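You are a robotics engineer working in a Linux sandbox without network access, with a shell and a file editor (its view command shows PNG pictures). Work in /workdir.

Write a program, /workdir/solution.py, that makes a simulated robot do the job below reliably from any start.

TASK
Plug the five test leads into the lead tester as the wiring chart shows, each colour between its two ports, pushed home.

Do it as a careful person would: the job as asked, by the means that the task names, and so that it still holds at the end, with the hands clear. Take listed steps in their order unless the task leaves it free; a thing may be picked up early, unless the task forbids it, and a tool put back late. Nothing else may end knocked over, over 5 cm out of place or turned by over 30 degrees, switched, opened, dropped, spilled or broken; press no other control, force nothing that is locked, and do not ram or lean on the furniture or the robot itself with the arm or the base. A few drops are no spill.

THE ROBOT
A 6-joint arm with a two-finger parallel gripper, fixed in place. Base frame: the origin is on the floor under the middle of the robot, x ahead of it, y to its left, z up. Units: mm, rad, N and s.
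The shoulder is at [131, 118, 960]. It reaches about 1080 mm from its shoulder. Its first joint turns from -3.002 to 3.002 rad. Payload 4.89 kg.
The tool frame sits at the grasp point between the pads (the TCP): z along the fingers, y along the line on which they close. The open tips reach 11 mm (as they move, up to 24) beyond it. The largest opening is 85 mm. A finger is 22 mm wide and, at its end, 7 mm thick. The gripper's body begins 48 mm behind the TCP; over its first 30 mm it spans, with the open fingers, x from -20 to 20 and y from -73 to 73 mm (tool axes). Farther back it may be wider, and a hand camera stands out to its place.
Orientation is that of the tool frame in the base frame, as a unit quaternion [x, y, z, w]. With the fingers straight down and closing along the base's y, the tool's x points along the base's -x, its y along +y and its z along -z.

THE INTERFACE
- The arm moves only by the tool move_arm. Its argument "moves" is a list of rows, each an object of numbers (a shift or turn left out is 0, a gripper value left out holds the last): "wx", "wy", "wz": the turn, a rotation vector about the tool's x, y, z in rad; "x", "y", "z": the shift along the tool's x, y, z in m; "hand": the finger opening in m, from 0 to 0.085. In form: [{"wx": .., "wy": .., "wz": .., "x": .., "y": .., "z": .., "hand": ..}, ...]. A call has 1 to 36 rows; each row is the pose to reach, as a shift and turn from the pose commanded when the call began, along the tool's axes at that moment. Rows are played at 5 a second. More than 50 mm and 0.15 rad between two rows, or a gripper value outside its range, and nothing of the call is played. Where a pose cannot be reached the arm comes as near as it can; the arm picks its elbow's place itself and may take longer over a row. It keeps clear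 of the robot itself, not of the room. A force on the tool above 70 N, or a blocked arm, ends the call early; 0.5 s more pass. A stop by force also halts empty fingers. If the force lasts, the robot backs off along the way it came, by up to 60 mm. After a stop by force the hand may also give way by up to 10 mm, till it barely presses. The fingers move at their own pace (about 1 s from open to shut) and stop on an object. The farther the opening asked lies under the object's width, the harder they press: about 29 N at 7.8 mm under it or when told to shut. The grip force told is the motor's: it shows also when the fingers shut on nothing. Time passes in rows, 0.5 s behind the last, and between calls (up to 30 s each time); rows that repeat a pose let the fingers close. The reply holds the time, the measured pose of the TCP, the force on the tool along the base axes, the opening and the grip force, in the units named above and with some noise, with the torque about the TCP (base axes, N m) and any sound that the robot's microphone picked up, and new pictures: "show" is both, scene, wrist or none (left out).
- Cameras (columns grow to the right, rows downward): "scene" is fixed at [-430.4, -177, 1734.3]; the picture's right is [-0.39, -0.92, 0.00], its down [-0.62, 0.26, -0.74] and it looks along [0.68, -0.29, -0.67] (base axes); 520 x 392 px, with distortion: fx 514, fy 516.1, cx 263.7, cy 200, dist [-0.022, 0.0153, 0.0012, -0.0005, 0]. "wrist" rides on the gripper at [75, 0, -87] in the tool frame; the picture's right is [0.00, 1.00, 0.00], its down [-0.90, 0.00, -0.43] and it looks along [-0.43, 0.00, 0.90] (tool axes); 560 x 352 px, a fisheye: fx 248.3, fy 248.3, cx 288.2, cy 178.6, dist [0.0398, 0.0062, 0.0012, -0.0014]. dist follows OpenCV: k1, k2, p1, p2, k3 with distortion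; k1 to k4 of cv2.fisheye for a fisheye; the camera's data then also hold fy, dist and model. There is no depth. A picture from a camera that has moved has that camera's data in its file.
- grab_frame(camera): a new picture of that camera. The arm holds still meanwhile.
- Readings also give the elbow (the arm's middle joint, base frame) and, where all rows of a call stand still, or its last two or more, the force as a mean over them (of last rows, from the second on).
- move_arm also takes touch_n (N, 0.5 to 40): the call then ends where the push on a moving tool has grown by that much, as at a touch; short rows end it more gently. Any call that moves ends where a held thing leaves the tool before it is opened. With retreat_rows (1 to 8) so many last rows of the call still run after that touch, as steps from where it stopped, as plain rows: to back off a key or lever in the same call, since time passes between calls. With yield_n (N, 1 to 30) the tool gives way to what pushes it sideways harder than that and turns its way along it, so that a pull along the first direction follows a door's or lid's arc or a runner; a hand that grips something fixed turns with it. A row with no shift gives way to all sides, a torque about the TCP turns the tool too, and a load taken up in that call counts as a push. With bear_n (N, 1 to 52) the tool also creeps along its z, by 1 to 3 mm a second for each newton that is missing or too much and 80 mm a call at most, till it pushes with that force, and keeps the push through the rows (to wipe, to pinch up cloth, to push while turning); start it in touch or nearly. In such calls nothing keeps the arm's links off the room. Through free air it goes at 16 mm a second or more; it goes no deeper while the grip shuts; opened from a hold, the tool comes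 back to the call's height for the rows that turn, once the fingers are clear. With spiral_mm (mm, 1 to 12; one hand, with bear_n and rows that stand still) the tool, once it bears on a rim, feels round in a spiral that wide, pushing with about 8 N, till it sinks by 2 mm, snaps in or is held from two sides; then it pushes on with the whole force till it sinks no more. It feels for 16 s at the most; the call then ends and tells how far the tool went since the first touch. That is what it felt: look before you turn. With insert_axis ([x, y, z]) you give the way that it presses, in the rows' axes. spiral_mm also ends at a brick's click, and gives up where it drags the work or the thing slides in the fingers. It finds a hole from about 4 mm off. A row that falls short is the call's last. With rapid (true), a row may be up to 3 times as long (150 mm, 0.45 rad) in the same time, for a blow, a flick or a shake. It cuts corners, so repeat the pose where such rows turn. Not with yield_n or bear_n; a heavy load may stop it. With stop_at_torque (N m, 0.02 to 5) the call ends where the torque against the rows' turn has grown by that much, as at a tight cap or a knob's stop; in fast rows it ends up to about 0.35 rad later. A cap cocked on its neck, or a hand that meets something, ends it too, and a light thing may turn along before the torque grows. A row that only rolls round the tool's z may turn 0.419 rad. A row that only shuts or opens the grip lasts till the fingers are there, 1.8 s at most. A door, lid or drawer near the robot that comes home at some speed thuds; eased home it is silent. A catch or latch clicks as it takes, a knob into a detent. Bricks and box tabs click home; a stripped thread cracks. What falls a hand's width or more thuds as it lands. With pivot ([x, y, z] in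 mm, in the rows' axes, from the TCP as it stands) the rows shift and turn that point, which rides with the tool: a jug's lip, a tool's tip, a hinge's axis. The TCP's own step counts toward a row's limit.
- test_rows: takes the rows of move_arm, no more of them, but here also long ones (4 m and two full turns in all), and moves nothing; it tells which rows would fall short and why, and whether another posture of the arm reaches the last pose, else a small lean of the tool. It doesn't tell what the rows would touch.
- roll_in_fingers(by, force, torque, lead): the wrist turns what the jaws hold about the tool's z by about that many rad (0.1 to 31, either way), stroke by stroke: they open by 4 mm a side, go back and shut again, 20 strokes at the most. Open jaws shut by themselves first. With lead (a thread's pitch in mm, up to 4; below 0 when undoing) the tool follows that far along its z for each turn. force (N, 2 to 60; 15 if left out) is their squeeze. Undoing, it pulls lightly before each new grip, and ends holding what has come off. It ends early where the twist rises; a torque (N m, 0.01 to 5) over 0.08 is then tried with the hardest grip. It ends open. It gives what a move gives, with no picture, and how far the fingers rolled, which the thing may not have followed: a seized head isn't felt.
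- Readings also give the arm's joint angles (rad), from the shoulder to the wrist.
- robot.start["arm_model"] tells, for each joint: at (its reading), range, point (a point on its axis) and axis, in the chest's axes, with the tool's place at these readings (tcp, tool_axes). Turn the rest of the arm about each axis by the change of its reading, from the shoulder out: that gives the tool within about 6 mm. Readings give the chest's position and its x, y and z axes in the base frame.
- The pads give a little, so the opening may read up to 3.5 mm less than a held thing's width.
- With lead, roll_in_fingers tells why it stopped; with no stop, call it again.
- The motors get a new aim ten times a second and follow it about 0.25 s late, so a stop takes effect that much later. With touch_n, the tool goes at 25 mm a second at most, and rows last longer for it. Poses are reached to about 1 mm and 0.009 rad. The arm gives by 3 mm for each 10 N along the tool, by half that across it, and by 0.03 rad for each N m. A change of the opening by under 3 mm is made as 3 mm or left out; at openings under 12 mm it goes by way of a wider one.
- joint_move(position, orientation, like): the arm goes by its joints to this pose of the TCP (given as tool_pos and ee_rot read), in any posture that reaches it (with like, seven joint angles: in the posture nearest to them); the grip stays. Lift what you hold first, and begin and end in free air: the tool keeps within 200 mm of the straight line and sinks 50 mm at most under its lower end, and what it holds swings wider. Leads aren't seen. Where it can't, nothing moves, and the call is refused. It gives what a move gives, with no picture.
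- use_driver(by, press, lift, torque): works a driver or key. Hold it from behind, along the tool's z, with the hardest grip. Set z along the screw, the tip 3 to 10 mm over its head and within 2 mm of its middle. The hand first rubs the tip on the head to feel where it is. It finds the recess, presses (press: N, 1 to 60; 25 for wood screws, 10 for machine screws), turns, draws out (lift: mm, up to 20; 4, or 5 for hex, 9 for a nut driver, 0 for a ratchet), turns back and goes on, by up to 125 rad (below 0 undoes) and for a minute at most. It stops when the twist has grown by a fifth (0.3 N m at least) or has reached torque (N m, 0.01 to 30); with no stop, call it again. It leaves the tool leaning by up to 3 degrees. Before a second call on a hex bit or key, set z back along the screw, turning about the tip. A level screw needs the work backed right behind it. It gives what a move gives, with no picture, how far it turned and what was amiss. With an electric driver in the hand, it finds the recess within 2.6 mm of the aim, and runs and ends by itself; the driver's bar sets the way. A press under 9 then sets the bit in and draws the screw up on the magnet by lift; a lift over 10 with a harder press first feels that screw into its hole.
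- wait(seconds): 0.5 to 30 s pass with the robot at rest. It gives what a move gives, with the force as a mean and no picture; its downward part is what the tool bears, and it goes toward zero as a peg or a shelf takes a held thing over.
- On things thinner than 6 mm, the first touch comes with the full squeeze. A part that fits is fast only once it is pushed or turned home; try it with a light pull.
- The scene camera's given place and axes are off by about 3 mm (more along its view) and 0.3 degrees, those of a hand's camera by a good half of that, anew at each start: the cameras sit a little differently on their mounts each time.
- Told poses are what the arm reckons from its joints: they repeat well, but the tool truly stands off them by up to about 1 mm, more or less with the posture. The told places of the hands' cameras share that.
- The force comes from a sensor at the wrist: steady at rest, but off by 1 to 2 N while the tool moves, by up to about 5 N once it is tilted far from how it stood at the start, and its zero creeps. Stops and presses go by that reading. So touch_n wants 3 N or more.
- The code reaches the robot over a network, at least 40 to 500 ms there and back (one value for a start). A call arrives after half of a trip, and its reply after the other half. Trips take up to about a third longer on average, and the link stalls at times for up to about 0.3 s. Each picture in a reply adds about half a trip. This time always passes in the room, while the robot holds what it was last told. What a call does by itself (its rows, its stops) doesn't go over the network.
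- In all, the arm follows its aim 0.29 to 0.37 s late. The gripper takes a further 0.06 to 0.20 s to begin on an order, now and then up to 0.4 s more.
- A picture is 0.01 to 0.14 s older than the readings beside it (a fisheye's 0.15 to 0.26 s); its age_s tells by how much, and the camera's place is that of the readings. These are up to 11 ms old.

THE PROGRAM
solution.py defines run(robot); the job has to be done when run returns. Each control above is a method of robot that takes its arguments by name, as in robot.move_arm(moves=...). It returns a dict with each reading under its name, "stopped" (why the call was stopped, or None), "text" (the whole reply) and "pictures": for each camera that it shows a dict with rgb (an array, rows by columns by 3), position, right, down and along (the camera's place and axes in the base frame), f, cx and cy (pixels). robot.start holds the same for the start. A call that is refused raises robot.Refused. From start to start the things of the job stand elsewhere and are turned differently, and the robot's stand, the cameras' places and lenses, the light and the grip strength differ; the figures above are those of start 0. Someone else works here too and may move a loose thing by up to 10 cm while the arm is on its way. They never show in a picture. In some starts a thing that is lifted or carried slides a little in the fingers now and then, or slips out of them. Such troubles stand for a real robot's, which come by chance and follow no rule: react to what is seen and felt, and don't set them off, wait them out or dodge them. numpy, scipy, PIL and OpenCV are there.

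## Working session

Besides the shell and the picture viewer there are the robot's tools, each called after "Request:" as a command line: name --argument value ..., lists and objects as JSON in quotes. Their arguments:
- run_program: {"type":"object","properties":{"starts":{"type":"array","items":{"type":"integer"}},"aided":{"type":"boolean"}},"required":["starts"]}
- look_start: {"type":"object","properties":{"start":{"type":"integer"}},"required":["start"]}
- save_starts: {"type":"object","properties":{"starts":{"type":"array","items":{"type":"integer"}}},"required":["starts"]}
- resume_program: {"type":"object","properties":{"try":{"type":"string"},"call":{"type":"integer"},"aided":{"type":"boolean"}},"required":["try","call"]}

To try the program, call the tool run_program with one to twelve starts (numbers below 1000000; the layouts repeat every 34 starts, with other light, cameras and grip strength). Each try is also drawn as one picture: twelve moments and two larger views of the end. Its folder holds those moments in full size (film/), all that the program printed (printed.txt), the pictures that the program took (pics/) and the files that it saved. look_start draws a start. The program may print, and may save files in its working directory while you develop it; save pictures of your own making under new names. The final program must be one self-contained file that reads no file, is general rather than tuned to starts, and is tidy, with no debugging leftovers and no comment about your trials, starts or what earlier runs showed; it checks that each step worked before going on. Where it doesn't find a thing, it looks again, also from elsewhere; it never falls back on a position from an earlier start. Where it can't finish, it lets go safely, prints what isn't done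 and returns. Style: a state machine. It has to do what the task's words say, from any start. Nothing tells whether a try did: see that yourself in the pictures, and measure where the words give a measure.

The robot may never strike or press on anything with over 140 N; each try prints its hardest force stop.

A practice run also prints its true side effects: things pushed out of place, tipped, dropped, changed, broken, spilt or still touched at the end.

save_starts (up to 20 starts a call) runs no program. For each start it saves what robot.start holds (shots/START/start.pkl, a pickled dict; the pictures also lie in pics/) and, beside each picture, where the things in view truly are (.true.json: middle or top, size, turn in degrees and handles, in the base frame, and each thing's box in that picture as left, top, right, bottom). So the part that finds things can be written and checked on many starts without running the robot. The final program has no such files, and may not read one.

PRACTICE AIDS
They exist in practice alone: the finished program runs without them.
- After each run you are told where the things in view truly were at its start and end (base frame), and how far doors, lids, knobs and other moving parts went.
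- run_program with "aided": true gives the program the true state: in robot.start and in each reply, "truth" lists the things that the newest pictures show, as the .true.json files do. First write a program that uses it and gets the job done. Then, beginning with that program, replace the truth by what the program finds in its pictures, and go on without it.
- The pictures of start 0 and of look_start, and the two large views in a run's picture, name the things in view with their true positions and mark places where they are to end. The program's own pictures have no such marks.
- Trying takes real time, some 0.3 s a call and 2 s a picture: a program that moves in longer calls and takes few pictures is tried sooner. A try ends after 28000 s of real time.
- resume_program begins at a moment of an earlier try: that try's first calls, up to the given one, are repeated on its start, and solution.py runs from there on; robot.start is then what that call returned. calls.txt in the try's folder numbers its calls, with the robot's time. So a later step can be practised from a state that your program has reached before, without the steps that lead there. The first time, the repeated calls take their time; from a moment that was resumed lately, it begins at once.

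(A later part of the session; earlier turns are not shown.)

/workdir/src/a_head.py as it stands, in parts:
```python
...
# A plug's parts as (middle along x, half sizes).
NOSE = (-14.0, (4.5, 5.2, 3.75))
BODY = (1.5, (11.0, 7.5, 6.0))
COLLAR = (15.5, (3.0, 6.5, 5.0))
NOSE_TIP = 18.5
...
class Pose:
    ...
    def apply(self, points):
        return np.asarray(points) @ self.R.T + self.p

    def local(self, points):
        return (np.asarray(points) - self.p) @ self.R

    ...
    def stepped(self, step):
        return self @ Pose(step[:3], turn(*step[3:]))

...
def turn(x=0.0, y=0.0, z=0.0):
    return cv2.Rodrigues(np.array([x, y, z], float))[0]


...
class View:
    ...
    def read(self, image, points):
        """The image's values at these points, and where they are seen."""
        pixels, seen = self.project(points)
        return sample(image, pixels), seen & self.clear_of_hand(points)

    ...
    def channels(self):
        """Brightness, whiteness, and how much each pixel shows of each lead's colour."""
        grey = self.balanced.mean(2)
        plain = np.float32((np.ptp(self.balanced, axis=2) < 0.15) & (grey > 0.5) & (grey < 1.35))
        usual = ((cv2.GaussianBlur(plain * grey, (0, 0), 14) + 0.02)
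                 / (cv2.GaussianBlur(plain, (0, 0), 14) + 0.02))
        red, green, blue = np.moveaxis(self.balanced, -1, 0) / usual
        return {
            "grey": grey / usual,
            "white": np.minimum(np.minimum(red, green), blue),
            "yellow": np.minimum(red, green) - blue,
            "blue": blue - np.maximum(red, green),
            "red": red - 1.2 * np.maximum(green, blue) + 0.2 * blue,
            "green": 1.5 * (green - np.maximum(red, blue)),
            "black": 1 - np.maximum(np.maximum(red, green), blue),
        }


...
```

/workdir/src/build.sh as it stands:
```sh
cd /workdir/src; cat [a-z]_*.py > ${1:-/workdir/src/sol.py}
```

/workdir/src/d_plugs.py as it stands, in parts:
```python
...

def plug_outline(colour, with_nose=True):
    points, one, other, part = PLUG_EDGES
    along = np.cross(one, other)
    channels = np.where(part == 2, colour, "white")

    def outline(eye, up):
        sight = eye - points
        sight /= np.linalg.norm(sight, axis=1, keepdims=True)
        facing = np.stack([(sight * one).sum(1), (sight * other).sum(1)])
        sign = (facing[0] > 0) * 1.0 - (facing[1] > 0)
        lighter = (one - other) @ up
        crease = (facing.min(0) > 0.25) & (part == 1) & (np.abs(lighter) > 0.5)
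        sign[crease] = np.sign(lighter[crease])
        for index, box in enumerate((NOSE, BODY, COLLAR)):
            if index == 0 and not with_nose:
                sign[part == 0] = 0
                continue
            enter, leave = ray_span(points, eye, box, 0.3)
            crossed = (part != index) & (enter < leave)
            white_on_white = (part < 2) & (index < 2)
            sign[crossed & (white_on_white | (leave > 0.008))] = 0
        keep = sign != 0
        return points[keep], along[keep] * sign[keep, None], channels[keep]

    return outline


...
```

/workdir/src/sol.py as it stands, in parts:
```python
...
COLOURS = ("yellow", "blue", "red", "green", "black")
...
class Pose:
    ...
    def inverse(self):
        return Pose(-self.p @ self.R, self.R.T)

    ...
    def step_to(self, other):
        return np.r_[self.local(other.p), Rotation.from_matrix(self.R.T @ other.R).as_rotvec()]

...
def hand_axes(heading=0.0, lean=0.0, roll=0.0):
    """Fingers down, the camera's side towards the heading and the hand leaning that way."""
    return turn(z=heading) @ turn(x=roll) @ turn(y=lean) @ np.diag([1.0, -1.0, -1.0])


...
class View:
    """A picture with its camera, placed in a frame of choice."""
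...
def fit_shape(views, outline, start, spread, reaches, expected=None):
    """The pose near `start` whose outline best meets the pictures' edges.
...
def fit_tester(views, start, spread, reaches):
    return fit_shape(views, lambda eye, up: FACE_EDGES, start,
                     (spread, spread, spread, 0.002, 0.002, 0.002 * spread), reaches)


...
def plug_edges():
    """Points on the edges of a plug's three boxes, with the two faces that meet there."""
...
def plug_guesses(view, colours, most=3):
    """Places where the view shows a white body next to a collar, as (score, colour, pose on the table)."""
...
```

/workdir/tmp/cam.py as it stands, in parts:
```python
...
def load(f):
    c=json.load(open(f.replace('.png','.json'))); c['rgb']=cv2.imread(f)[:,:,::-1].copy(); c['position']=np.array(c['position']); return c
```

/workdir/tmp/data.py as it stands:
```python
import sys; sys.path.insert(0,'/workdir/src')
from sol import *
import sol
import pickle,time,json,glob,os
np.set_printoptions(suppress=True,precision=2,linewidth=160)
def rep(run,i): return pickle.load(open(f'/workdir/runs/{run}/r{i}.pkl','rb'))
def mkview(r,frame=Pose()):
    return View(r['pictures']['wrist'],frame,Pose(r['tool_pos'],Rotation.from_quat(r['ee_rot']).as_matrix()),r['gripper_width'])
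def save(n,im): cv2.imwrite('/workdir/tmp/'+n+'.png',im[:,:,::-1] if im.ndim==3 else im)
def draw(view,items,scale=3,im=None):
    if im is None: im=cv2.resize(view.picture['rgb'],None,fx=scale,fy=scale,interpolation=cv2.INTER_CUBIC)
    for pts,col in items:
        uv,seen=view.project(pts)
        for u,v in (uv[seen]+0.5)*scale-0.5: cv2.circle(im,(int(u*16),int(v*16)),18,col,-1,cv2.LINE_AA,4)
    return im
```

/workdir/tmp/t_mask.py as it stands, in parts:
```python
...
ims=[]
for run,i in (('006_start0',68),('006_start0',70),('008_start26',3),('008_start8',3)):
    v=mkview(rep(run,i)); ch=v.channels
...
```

View /workdir/tmp/a.png

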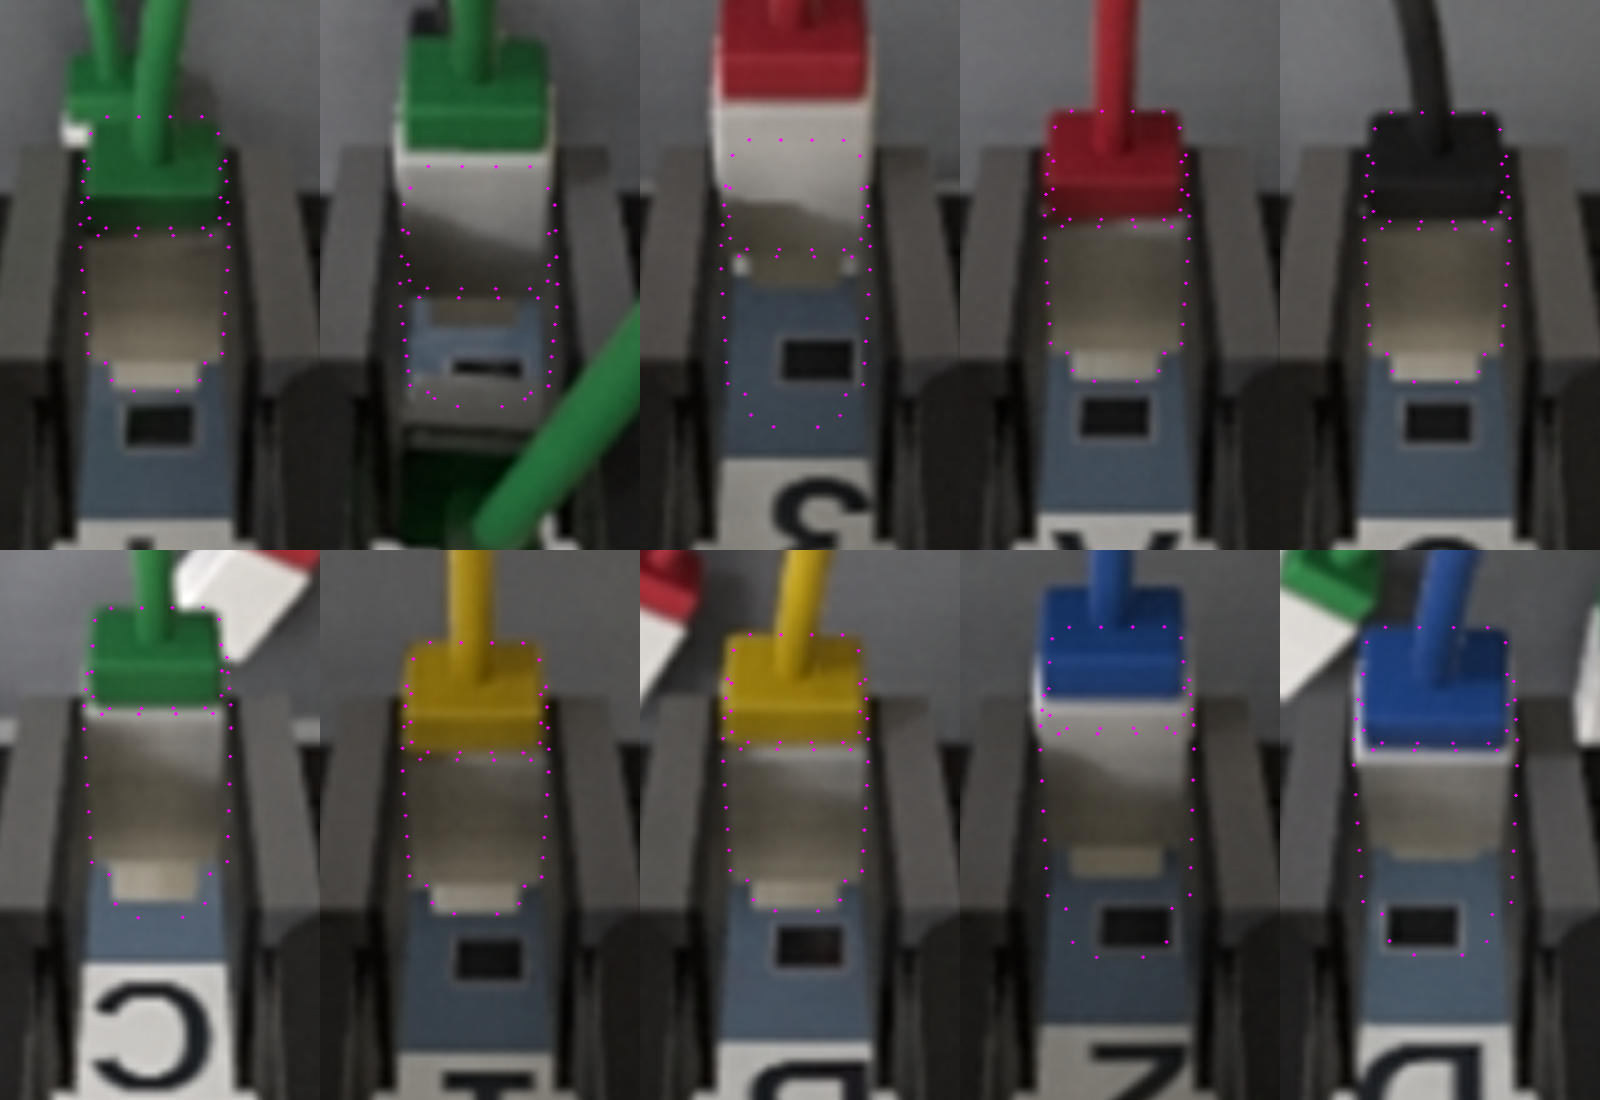

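```bash
cd /workdir/src; python3 - <<'E'
s=open('a_head.py').read()
s=s.replace('''            "yellow": np.min''','''            "warm": 1.3 * red - 0.8 * blue,
            "yellow": np.min''')
open('a_head.py','w').write(s)
s=open('d_plugs.py').read()
s=s.replace('def plug_outline(colour, with_nose=True):','def plug_outline(colour, with_nose=True, light="white"):').replace('np.where(part == 2, colour, "white")','np.where(part == 2, colour, light)')
open('d_plugs.py','w').write(s)
E
sh build.sh; cd ../tmp; cat > t_hand.py <<'E'
from data import *
F=Pose([423,-682.6,777.8],turn(z=np.pi/2)); Ft=Pose([424.5,-682.2,780],turn(z=np.pi/2))
ims=[]
for i in [k+j for k in range(0,70,7) for j in (3,)]:
    r=rep('006_start0',i); v=mkview(r,F); tool=v.tool
    f=fit_tester([v],Pose(),3,(4,3,2,1.5,1.5))
    t=max([t for t in r['truth'] if t['name'].endswith('plug') and np.linalg.norm(np.subtract(t['centre'],r['tool_pos']))<30],key=lambda t:-abs(t['tilt']-90))
    c=t['name'].split()[0]; v.tool=None
    exp=Pose(Ft.local(t['centre'])); ol=plug_outline(c,light='warm')
    out=[]
    for sp in ((8,2,8,0.02,0.3,0.02),(4,2,0.7,0.02,0.1,0.02)):
        fits=[fit_shape([v],ol,exp.stepped(np.array([dx,0,0,0,p,0])),sp,(4,3,2,1.5,1.2,1.2),exp) for dx in (-4,0,4) for p in (-0.15,0,0.15)]
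        b=max(fits,key=lambda f:f.quality)
        out.append(f'{f.pose.local(b.pose.p)-Ft.local(t["centre"])} pit {np.degrees(np.arcsin(b.pose.R[2,0])):.1f} q {b.quality:.2f}')
    print(i,c[:3],'tq %.2f'%f.quality,90-t['tilt'],'|',' | '.join(out))
    ims.append(draw(v,[(b.pose.apply(ol(b.pose.local(v.camera.p),b.pose.R[2])[0]),(255,0,255))],5)[850:1300,1280:1600])
save('a',np.vstack([np.hstack(ims[:5]),np.hstack(ims[5:])]))
E
python3 t_hand.py
```

```text
3 gre tq 0.86 0 | [-3.83  0.24 -2.9 ] pit -0.8 q 0.50 | [0.35 0.4  0.36] pit 0.8 q 0.47
10 gre tq 0.81 1 | [ 1.8  -0.09  3.76] pit -5.2 q 0.43 | [1.71 0.04 1.29] pit 2.6 q 0.42
17 red tq 0.87 2 | [ 1.08  1.21 -2.5 ] pit 14.1 q 0.59 | [0.11 1.22 0.07] pit 3.2 q 0.57
24 red tq 0.86 0 | [-4.2   0.01 -2.95] pit -0.6 q 0.63 | [-0.44 -0.06  0.32] pit 2.7 q 0.53
31 bla tq 0.85 0 | [-4.38 -0.61 -2.99] pit -0.0 q 0.51 | [-0.42 -0.69  0.27] pit 1.5 q 0.41
38 gre tq 0.69 -7 | [-4.53  0.01 -3.19] pit -7.7 q 0.50 | [ 0.1  -0.28  0.64] pit -5.3 q 0.44
45 yel tq 0.70 1 | [-5.76  0.44 -3.66] pit 0.1 q 0.59 | [-1.47  0.08  0.26] pit 3.2 q 0.51
52 yel tq 0.74 1 | [-4.74 -0.27 -3.37] pit -0.2 q 0.59 | [ 0.06 -0.36  0.53] pit 1.6 q 0.49
59 blu tq 0.62 1 | [-0.15  0.77  0.21] pit 1.9 q 0.50 | [-0.04  0.72  0.31] pit 1.8 q 0.51
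66 blu tq 0.64 16 | [-1.66 -0.21 -0.87] pit 15.3 q 0.54 | [0.3  0.   0.88] pit 12.5 q 0.44
```

View /workdir/tmp/a.png

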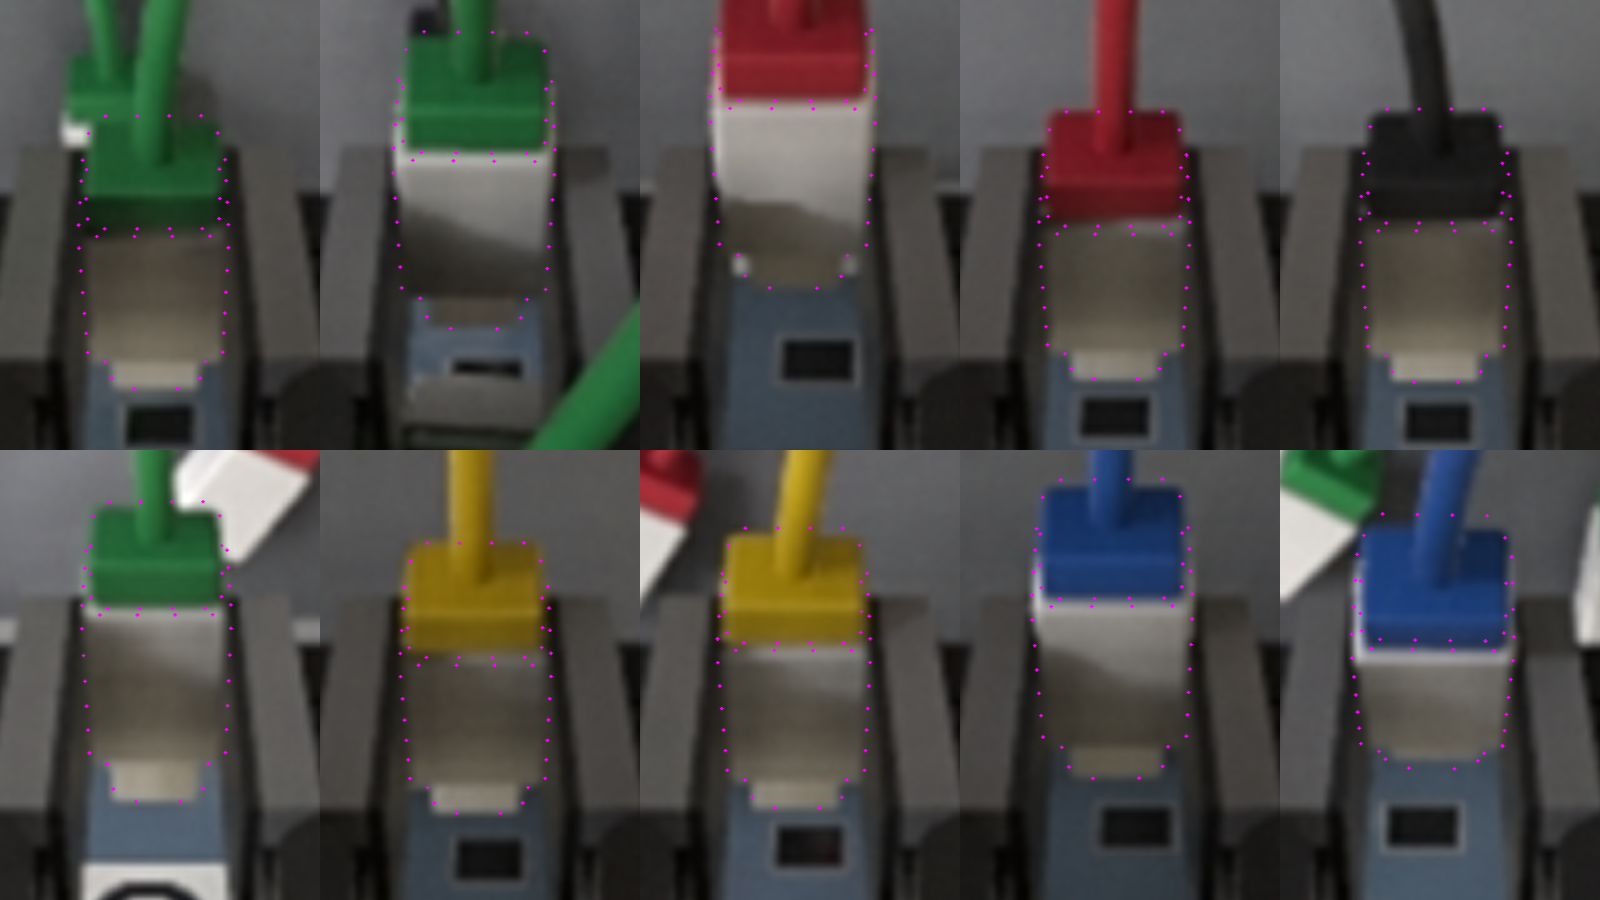

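```bash
cd /workdir/tmp; cat > t_dims.py <<'E'
from data import *
T={k:Pose(*v) for k,v in pickle.load(open('T.pkl','rb')).items()}
T['006_start0']=Pose([423,-682.6,777.8],turn(z=np.pi/2))
items=[]
for run,i in [(r,5) for r in T if r[2]=='8']+[('006_start0',k+j) for k in range(0,70,7) for j in (1,2,4)]:
    r=rep(run,i); v=mkview(r,T[run]); f=fit_tester([v],Pose(),3,(4,3,2,1.5,1.5))
    if f.support<30: continue
    v=mkview(r,T[run]@f.pose)
    for sc,c,p in plug_guesses(v,COLOURS):
        if np.linalg.norm(p.p-v.camera.p)>190 or sc<0.4: continue
        g=fit_shape([v],plug_outline(c),p,(5,5,0.05,0.01,0.01,0.3),(6,5,4,3,2,1.5,1.5))
        if g.quality>0.5: items.append((v,c,g.pose))
print(len(items))
def setd(d):
    sol.NOSE=((d[0]+d[1])/2,((d[1]-d[0])/2,d[4],d[5])); sol.BODY=((d[1]+d[2])/2,((d[2]-d[1])/2,d[6],d[7])); sol.COLLAR=((d[2]+d[3])/2,((d[3]-d[2])/2,d[8],d[9]))
    sol.PLUG_EDGES=plug_edges()
def ev(d):
    setd(d); q=[]
    for v,c,p in items: q.append(fit_shape([v],plug_outline(c),p,(5,5,0.05,0.01,0.01,0.3),(1.5,1.5)).quality)
    return np.mean(q)
d=np.array([-18.5,-9.5,12.5,18.5,5.2,3.75,7.5,6,6.5,5]); best=ev(d); print(best)
for st in (0.4,0.2,0.2,0.1,0.1):
    for k in range(10):
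        if k==1: continue
        for s in (-st,st):
            e=d.copy(); e[k]+=s; q=ev(e)
            if q>best: best,d=q,e; break
    print(d,round(best,3))
E
python3 t_dims.py
```

```text
50
0.6488051254227968
[-18.1   -9.5   12.9   18.1    4.8    3.75   7.5    5.6    6.5    5.4 ] 0.741
[-17.9   -9.5   12.9   17.9    5.     3.55   7.5    5.6    6.5    5.4 ] 0.747
[-17.9   -9.5   12.7   17.9    5.     3.75   7.5    5.6    6.5    5.2 ] 0.751
[-17.9   -9.5   12.7   17.9    5.     3.65   7.5    5.6    6.6    5.3 ] 0.755
[-18.    -9.5   12.7   17.8    5.     3.55   7.5    5.5    6.6    5.3 ] 0.756
```

```bash
cd /workdir/src; python3 - <<'E'
s=open('a_head.py').read()
s=s.replace("NOSE = (-14.0, (4.5, 5.2, 3.75))","NOSE = (-13.75, (4.25, 5.0, 3.6))").replace("BODY = (1.5, (11.0, 7.5, 6.0))","BODY = (1.6, (11.1, 7.4, 5.6))").replace("COLLAR = (15.5, (3.0, 6.5, 5.0))","COLLAR = (15.3, (2.6, 6.55, 5.25))")
open('a_head.py','w').write(s)
E
sh build.sh; cd ../tmp; python3 t_hand.py; cat > ../solution.py <<'E'
import numpy as np
from scipy.spatial.transform import Rotation as Rot
def run(robot):
    s=robot.start; p=np.array(s['tool_pos']); R=Rot.from_quat(s['ee_rot']).as_matrix()
    def row(q,Rq):
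        d=R.T@(np.array(q)-p)/1000; w=Rot.from_matrix(R.T@Rq).as_rotvec()
        return dict(x=d[0],y=d[1],z=d[2],wx=w[0],wy=w[1],wz=w[2])
    def H(h,l): return Rot.from_euler('ZY',[h,l]).as_matrix()@np.diag([1.,-1,-1])
    for q,h,l in (([683,-716,800],0,0.2),([760,-700,766],0.5,0.2),([760,-760,870],0,0),([475,-790,1060],0,0.45),([475,-500,1000],0,0.75),([900,-800,900],0,0),([475,-600,770],3.0,0.2),([475,-600,770],-3.0,0.2)):
        r=robot.test_rows(moves=[row(q,H(np.pi/2+h,l))]); print(q,h,l,{k:v for k,v in r.items() if k in('text','stopped')}, list(r.keys()) if h==0.5 else '')
    # reach too far on purpose
    for k in range(2):
        r=robot.move_arm(moves=[dict(x=-0.04*i) for i in range(1,11)]); print(r['stopped'],r['text'])
    r=robot.move_arm(moves=[dict(x=0.01)]); print(r['stopped'],r['tool_pos'])
    r=robot.move_arm(moves=[dict(x=0.01)]); print(r['stopped'],r['tool_pos'])
E
```

```text
3 gre tq 0.86 0 | [-0.34  0.39  0.03] pit -0.5 q 0.53 | [0.05 0.4  0.33] pit -0.3 q 0.53
10 gre tq 0.81 1 | [1.36 0.04 1.1 ] pit 1.7 q 0.57 | [1.45 0.02 1.22] pit 1.6 q 0.57
17 red tq 0.87 2 | [0.11 1.2  2.33] pit -4.3 q 0.65 | [0.18 1.2  0.36] pit 2.2 q 0.65
24 red tq 0.86 0 | [-1.73 -0.01 -0.84] pit -0.2 q 0.67 | [-0.51 -0.04  0.31] pit 0.2 q 0.65
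31 bla tq 0.85 0 | [-2.81 -0.61 -1.62] pit -0.8 q 0.56 | [-0.81 -0.64  0.22] pit -0.0 q 0.52
38 gre tq 0.69 -7 | [-1.22 -0.06 -0.15] pit -7.1 q 0.62 | [-0.13 -0.1   0.72] pit -6.5 q 0.58
45 yel tq 0.70 1 | [-2.75  0.29 -0.93] pit 0.4 q 0.65 | [-1.45  0.29  0.27] pit 1.2 q 0.62
52 yel tq 0.74 1 | [-2.19 -0.33 -0.64] pit -1.6 q 0.63 | [-0.41 -0.26  0.6 ] pit -0.2 q 0.61
59 blu tq 0.62 1 | [-0.66  0.72 -0.04] pit 0.6 q 0.62 | [-0.29  0.73  0.28] pit 0.7 q 0.62
66 blu tq 0.64 16 | [-1.08 -0.19 -0.12] pit 15.0 q 0.64 | [-0.35 -0.22  0.74] pit 13.1 q 0.58
```

Request:
run_program --starts '[1]' --aided true

```text
start 1: the program ran to its end; ended at 8 s after 12 calls; force stops 0; side effects: none; picture: runs/009_start1/film.png
truly, at the start (base frame, mm): yellow test lead middle [554.0, -546.0, 743.0]; yellow lead plug middle [593.0, -662.0, 746.0], turned -172.0 degrees; yellow lead plug middle [547.0, -668.0, 746.0], turned -172.0 degrees; blue test lead middle [677.0, -477.0, 743.0]; blue lead plug middle [667.0, -599.0, 746.0], turned 164.0 degrees; blue lead plug middle [622.0, -586.0, 746.0], turned 164.0 degrees; red test lead middle [359.0, -533.0, 744.0]; red lead plug middle [376.0, -647.0, 746.0], turned 179.0 degrees; red lead plug middle [341.0, -657.0, 746.0], turned -180.0 degrees; green test lead middle [425.0, -552.0, 744.0]; green lead plug middle [489.0, -659.0, 746.0], turned -161.0 degrees; green lead plug middle [444.0, -669.0, 746.0], turned -161.0 degrees; black test lead middle [195.0, -588.0, 743.0]; black lead plug middle [260.0, -690.0, 746.0], turned -158.0 degrees; black lead plug middle [217.0, -708.0, 746.0], turned -158.0 degrees; blue clip tub middle [35.0, -512.0, 751.0], turned 180.0 degrees
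truly, at the end (base frame, mm): yellow test lead middle [554.0, -546.0, 743.0]; yellow lead plug middle [593.0, -662.0, 746.0], turned -172.0 degrees; yellow lead plug middle [547.0, -668.0, 746.0], turned -172.0 degrees; blue test lead middle [677.0, -477.0, 743.0]; blue lead plug middle [667.0, -599.0, 746.0], turned 164.0 degrees; blue lead plug middle [622.0, -586.0, 746.0], turned 164.0 degrees; red test lead middle [359.0, -533.0, 744.0]; red lead plug middle [376.0, -647.0, 746.0], turned 179.0 degrees; red lead plug middle [341.0, -657.0, 746.0], turned -180.0 degrees; green test lead middle [425.0, -552.0, 744.0]; green lead plug middle [489.0, -659.0, 746.0], turned -161.0 degrees; green lead plug middle [444.0, -669.0, 746.0], turned -161.0 degrees; black test lead middle [195.0, -588.0, 743.0]; black lead plug middle [260.0, -690.0, 746.0], turned -158.0 degrees; black lead plug middle [217.0, -708.0, 746.0], turned -158.0 degrees
[683, -716, 800] 0 0.2 {'stopped': None, 'text': 'every row is in reach'} 
[760, -700, 766] 0.5 0.2 {'stopped': None, 'text': 'would fall short: row 1 (row 1: joint 3 at its end (1 is at the shoulder); short by 23.0 mm and 0.035 rad; no clear posture reaches the last pose from here; it does with the tool turned by [-0.157, -0.489, 0.07] rad about the base axes)'} ['stopped', 'text', 'would fall short', 'truth', 'pictures']
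[760, -760, 870] 0 0 {'stopped': None, 'text': 'would fall short: row 1 (row 1: joint 3 at its end (1 is at the shoulder); short by 145.0 mm and 0.279 rad; no clear posture reaches the last pose from here)'} 
[475, -790, 1060] 0 0.45 {'stopped': None, 'text': 'every row is in reach'} 
[475, -500, 1000] 0 0.75 {'stopped': None, 'text': 'every row is in reach'} 
[900, -800, 900] 0 0 {'stopped': None, 'text': 'would fall short: row 1 (row 1: joint 3 at its end (1 is at the shoulder); short by 296.0 mm and 0.506 rad; no clear posture reaches the last pose from here)'} 
[475, -600, 770] 3.0 0.2 {'stopped': None, 'text': 'every row is in reach'} 
[475, -600, 770] -3.0 0.2 {'stopped': None, 'text': 'every row is in reach'} 
None t: 3.1
tool_pos: [448.5, -459.4, 1056.4]
ee_rot: [0.0, 1.0, 0.0, -0.003]
force: [0.3, 0.4, -0.8]
torque: [-0.08, 0.03, -0.01]
gripper_width: 85.2
gripper_force: 0.0
joint angles: [-1.091, 0.244, 0.0, 1.517, 1.758, 1.576, -1.091]
elbow: [114.1, -88.0, 1372.1]
joints allow a turn about the tool's z of: [4.014, -1.92]
chest position: [-0.2, 0.0, 960.1]
chest axes: [[1.0, 0.0001, 0.0], [-0.0001, 1.0, 0.0], [0.0, 0.0, 1.0]]
None t: 5.8
tool_pos: [781.5, -458.6, 1055.8]
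ee_rot: [0.0, 1.0, -0.001, 0.0]
force: [-0.1, 0.7, -0.1]
torque: [-0.11, -0.03, -0.02]
gripper_width: 85.2
gripper_force: 0.1
joint angles: [-0.723, 1.133, 0.0, 0.026, 1.161, 1.573, -0.724]
elbow: [353.0, -249.0, 1140.2]
out of reach, approached as far as the arm can: row 9 (row 9: joint 3 at its end (1 is at the shoulder); short by 27.0 mm and 0.0 rad)
joints allow a turn about the tool's z of: [3.665, -2.269]
chest position: [-0.2, 0.0, 960.1]
chest axes: [[1.0, 0.0001, 0.0], [-0.0001, 1.0, 0.0], [0.0, 0.0, 1.0]]
None [770.7, -459.7, 1055.8]
None [761.1, -459.3, 1055.4]
```

```bash
cd /workdir; ls runs/006_start0/pics | head -6; head -5 runs/006_start0/calls.txt | cut -c1-200; df -h . | tail -1; grep -h -o "STOP: .*" runs/00[5-7]*/printed.txt | sort | uniq -c | sort -rn | cut -c1-330 | head; grep -h "commanded pose" runs/00[5-7]*/printed.txt | head -3 | cut -c1-700
cd src; cat > f_arm.py <<'E'
# ---------------------------------------------------------------- the arm

class Arm:
    """Moves the tool through poses given in a frame of choice, and keeps track of its aim."""

    def __init__(self, robot):
        self.robot = robot
        self.frame = Pose()
        self.reply = robot.start
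        self.heard = ""
        self.aim = self.measured
        self.aim_readings = 1

        model = robot.start["arm_model"]
        points, axes = np.array(model["point"]), np.array(model["axis"])
        in_plane = points - np.outer(points @ axes[1], axes[1])
        self.shoulder = points[0] + robot.start["chest position"]
        self.side_offset = (points[6] - points[0]) @ axes[1]
        self.wrist_offset = (points[6] - points[5]) @ axes[5]
        self.hand_length = (model["tcp"] - points[5]) @ axes[6]
        self.length = np.linalg.norm(np.diff(in_plane[[1, 3, 4]], axis=0), axis=1).sum()
        self.roll_range = model["range"][6]

    @property
    def measured(self):
        return Pose(self.reply["tool_pos"], Rotation.from_quat(self.reply["ee_rot"]).as_matrix())

    @property
    def pose(self):
        return self.frame.inverse() @ self.measured

    @property
    def width(self):
        return self.reply["gripper_width"]

    @property
    def force(self):
        return np.array(self.reply.get("mean force", self.reply["force"])) @ self.frame.R

    def reaches(self, pose):
        tool = self.frame @ pose
        wrist = tool.apply([0, 0, -self.hand_length]) - self.shoulder
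        swing = np.arctan2(wrist[1], wrist[0]) - np.arctan2(self.side_offset, np.hypot(*wrist[:2]))
        side = turn(z=swing)[:, 1]
        link = np.cross(tool.R[:, 2], side)
        end = wrist - self.side_offset * side - self.wrist_offset * link / np.linalg.norm(link)
        return np.linalg.norm(end) < self.length - 6

    def path(self, poses, pace):
        """Steps from the aim through the poses, turning the way that the last joint allows."""
        steps, here, roll = [], self.aim, self.reply["joint angles"][6]
        for pose in poses:
            step = here.step_to(self.frame @ pose)
            if abs(step[5]) > 1.5 and not self.roll_range[0] < roll + step[5] < self.roll_range[1]:
                step[3:] *= 1 - 2 * np.pi / np.linalg.norm(step[3:])
            count = int(max(np.linalg.norm(step[:3]) / pace, np.linalg.norm(step[3:]) / 0.13)) + 1
            steps += [here.stepped(step * (k + 1) / count) for k in range(count)]
            here, roll = steps[-1], roll + step[5]
        return steps

    def move(self, *poses, hand=None, pace=40.0, hold=0, show="none", **stops):
        """Goes through the poses; False if something ended the move early."""
        steps = self.path(poses, pace) or [self.aim]
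        steps += steps[-1:] * hold
        self.heard = ""
        while steps:
            part, steps = steps[:22], steps[22:]
            rows = [dict(zip(("x", "y", "z", "wx", "wy", "wz"),
                             (self.aim.step_to(step) / [1e3, 1e3, 1e3, 1, 1, 1]).tolist())) for step in part]
            if hand is not None:
                rows[0]["hand"] = hand / 1e3
            self.reply = self.robot.move_arm(moves=rows, show="none" if steps else show, **stops)
            self.heard += " ".join(line for line in self.reply["text"].split("\n") if line.startswith("heard"))
            if self.reply["stopped"] or "out of reach" in self.reply["text"]:
                self.aim, self.aim_readings = self.measured, 0
                return False
            self.aim = part[-1]
        if hold and np.linalg.norm(self.force) < 4:
            self.aim_readings = min(self.aim_readings + 1, 4)
            self.aim = self.aim.stepped(self.aim.step_to(self.measured) / self.aim_readings)
        return True

    def look(self, *poses, **options):
        """Goes through the poses and takes a picture with the hand's camera."""
        if not self.move(*poses, hold=2, show="wrist", **options):
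            self.move(hold=1, show="wrist")
        return View(self.reply["pictures"]["wrist"], self.frame, self.measured, self.width)

    def in_reach(self, pose, target):
        """The pose, swung about the target towards the robot as far as it takes to reach it."""
        towards = (self.frame.local(self.shoulder) - pose.p) * [1, 1, 0]
        axis = np.cross([0, 0, 1], towards) / np.linalg.norm(towards)
        for angle in np.arange(0, 0.8, 0.05):
            swing = turn(*(axis * angle))
            swung = Pose(target + swing @ (pose.p - target), swing @ pose.R)
            swung.p[2] = max(swung.p[2], pose.p[2] + 40 * angle)
            if self.reaches(swung):
                break
        return swung


E
sh build.sh; cd ../tmp; cat > t_reach.py <<'E'
from data import *
class R: start=pickle.load(open('/workdir/shots/1/start.pkl','rb'))
a=Arm(R); print(a.shoulder,a.side_offset,a.wrist_offset,a.hand_length,a.length)
for q,h,l in (([683,-716,800],0,0.2),([760,-700,766],0.5,0.2),([760,-760,870],0,0),([475,-790,1060],0,0.45),([781.5,-458.6,1055.8],0,0)):
    P=Pose(q,hand_axes(np.pi/2+h,l)); L=a.length
    for d in range(-200,300):
        a.length=L+6+d
        if a.reaches(P): break
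    a.length=L; print(q,d)
E
python3 t_reach.py
```

```text
000_scene.json
000_scene.png
000_wrist.json
000_wrist.png
001_wrist.json
001_wrist.png
1 3.4 s move_arm
2 5.8 s move_arm
3 8.6 s move_arm
4 10.3 s move_arm
5 12.4 s move_arm
/dev/vda        252G  1.7G   80G   2% /
    205 STOP: None
      1 STOP: stopped in row 5: the force on the tool changed by as much as was asked; the commanded pose now lies on the row's line, as far along as the tool got
      1 STOP: stopped in row 4: it sank and bears again, or is held from two sides; the commanded pose is now the measured one
      1 STOP: stopped in row 3: the force on the tool changed by as much as was asked; the commanded pose now lies on the row's line, as far along as the tool got
      1 STOP: stopped in row 16: the force on the tool changed by as much as was asked; the commanded pose now lies on the row's line, as far along as the tool got
      1 STOP: stopped in row 10: the force on the tool changed by as much as was asked; the commanded pose now lies on the row's line, as far along as the tool got
GO [ 541.6 -698.5  802.8] t: 105.9 | tool_pos: [541.4, -666.5, 801.2] | ee_rot: [0.702, 0.703, -0.083, 0.077] | force: [1.1, 1.6, 0.6] | torque: [-0.01, 0.17, -0.04] | gripper_width: 14.9 | gripper_force: 28.6 | stopped in row 10: the force on the tool changed by as much as was asked; the commanded pose now lies on the row's line, as far along as the tool got STOP: stopped in row 10: the force on the tool changed by as much as was asked; the commanded pose now lies on the row's line, as far along as the tool got
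GO [ 392.1 -684.2  800.5] t: 131.9 | tool_pos: [392.4, -666.3, 800.0] | ee_rot: [0.702, 0.702, -0.083, 0.081] | force: [2.0, 3.1, 1.2] | torque: [-0.14, 0.17, -0.07] | gripper_width: 14.9 | gripper_force: 28.8 | heard: snap | stopped in row 16: the force on the tool changed by as much as was asked; the commanded pose now lies on the row's line, as far along as the tool got STOP: stopped in row 16: the force on the tool changed by as much as was asked; the commanded pose now lies on the row's line, as far along as the tool got
GO [ 456.  -648.9  800.2] t: 159.1 | tool_pos: [456.4, -665.5, 802.6] | ee_rot: [0.705, 0.705, -0.055, 0.049] | force: [0.1, 2.6, -1.7] | mean force: [1.13, 11.16, 1.82] | torque: [-0.17, 0.1, 0.01] | gripper_width: 14.9 | gripper_force: 28.8 | the tool went since the first touch: [0.3, -10.2, 1.9] | heard: snap | stopped in row 4: it sank and bears again, or is held from two sides; the commanded pose is now the measured one STOP: stopped in row 4: it sank and bears again, or is held from two sides; the commanded pose is now the measured one
[ 59.8   0.  960.1] 133.85894 -99.98873999999995 242.04345999999995 817.0452835158837
[683, -716, 800] 190
[760, -700, 766] 218
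[760, -760, 870] 299
[475, -790, 1060] 135
[781.5, -458.6, 1055.8] 187
```

```bash
cd /workdir/src; sed -i 's/link = np.cross(tool.R\[:, 2\], side)/link = np.cross(side, tool.R[:, 2])/' f_arm.py; sh build.sh; cd ../tmp; python3 t_reach.py
```

```text
[ 59.8   0.  960.1] 133.85894 -99.98873999999995 242.04345999999995 817.0452835158837
[683, -716, 800] -9
[760, -700, 766] 20
[760, -760, 870] 121
[475, -790, 1060] -65
[781.5, -458.6, 1055.8] 1
```

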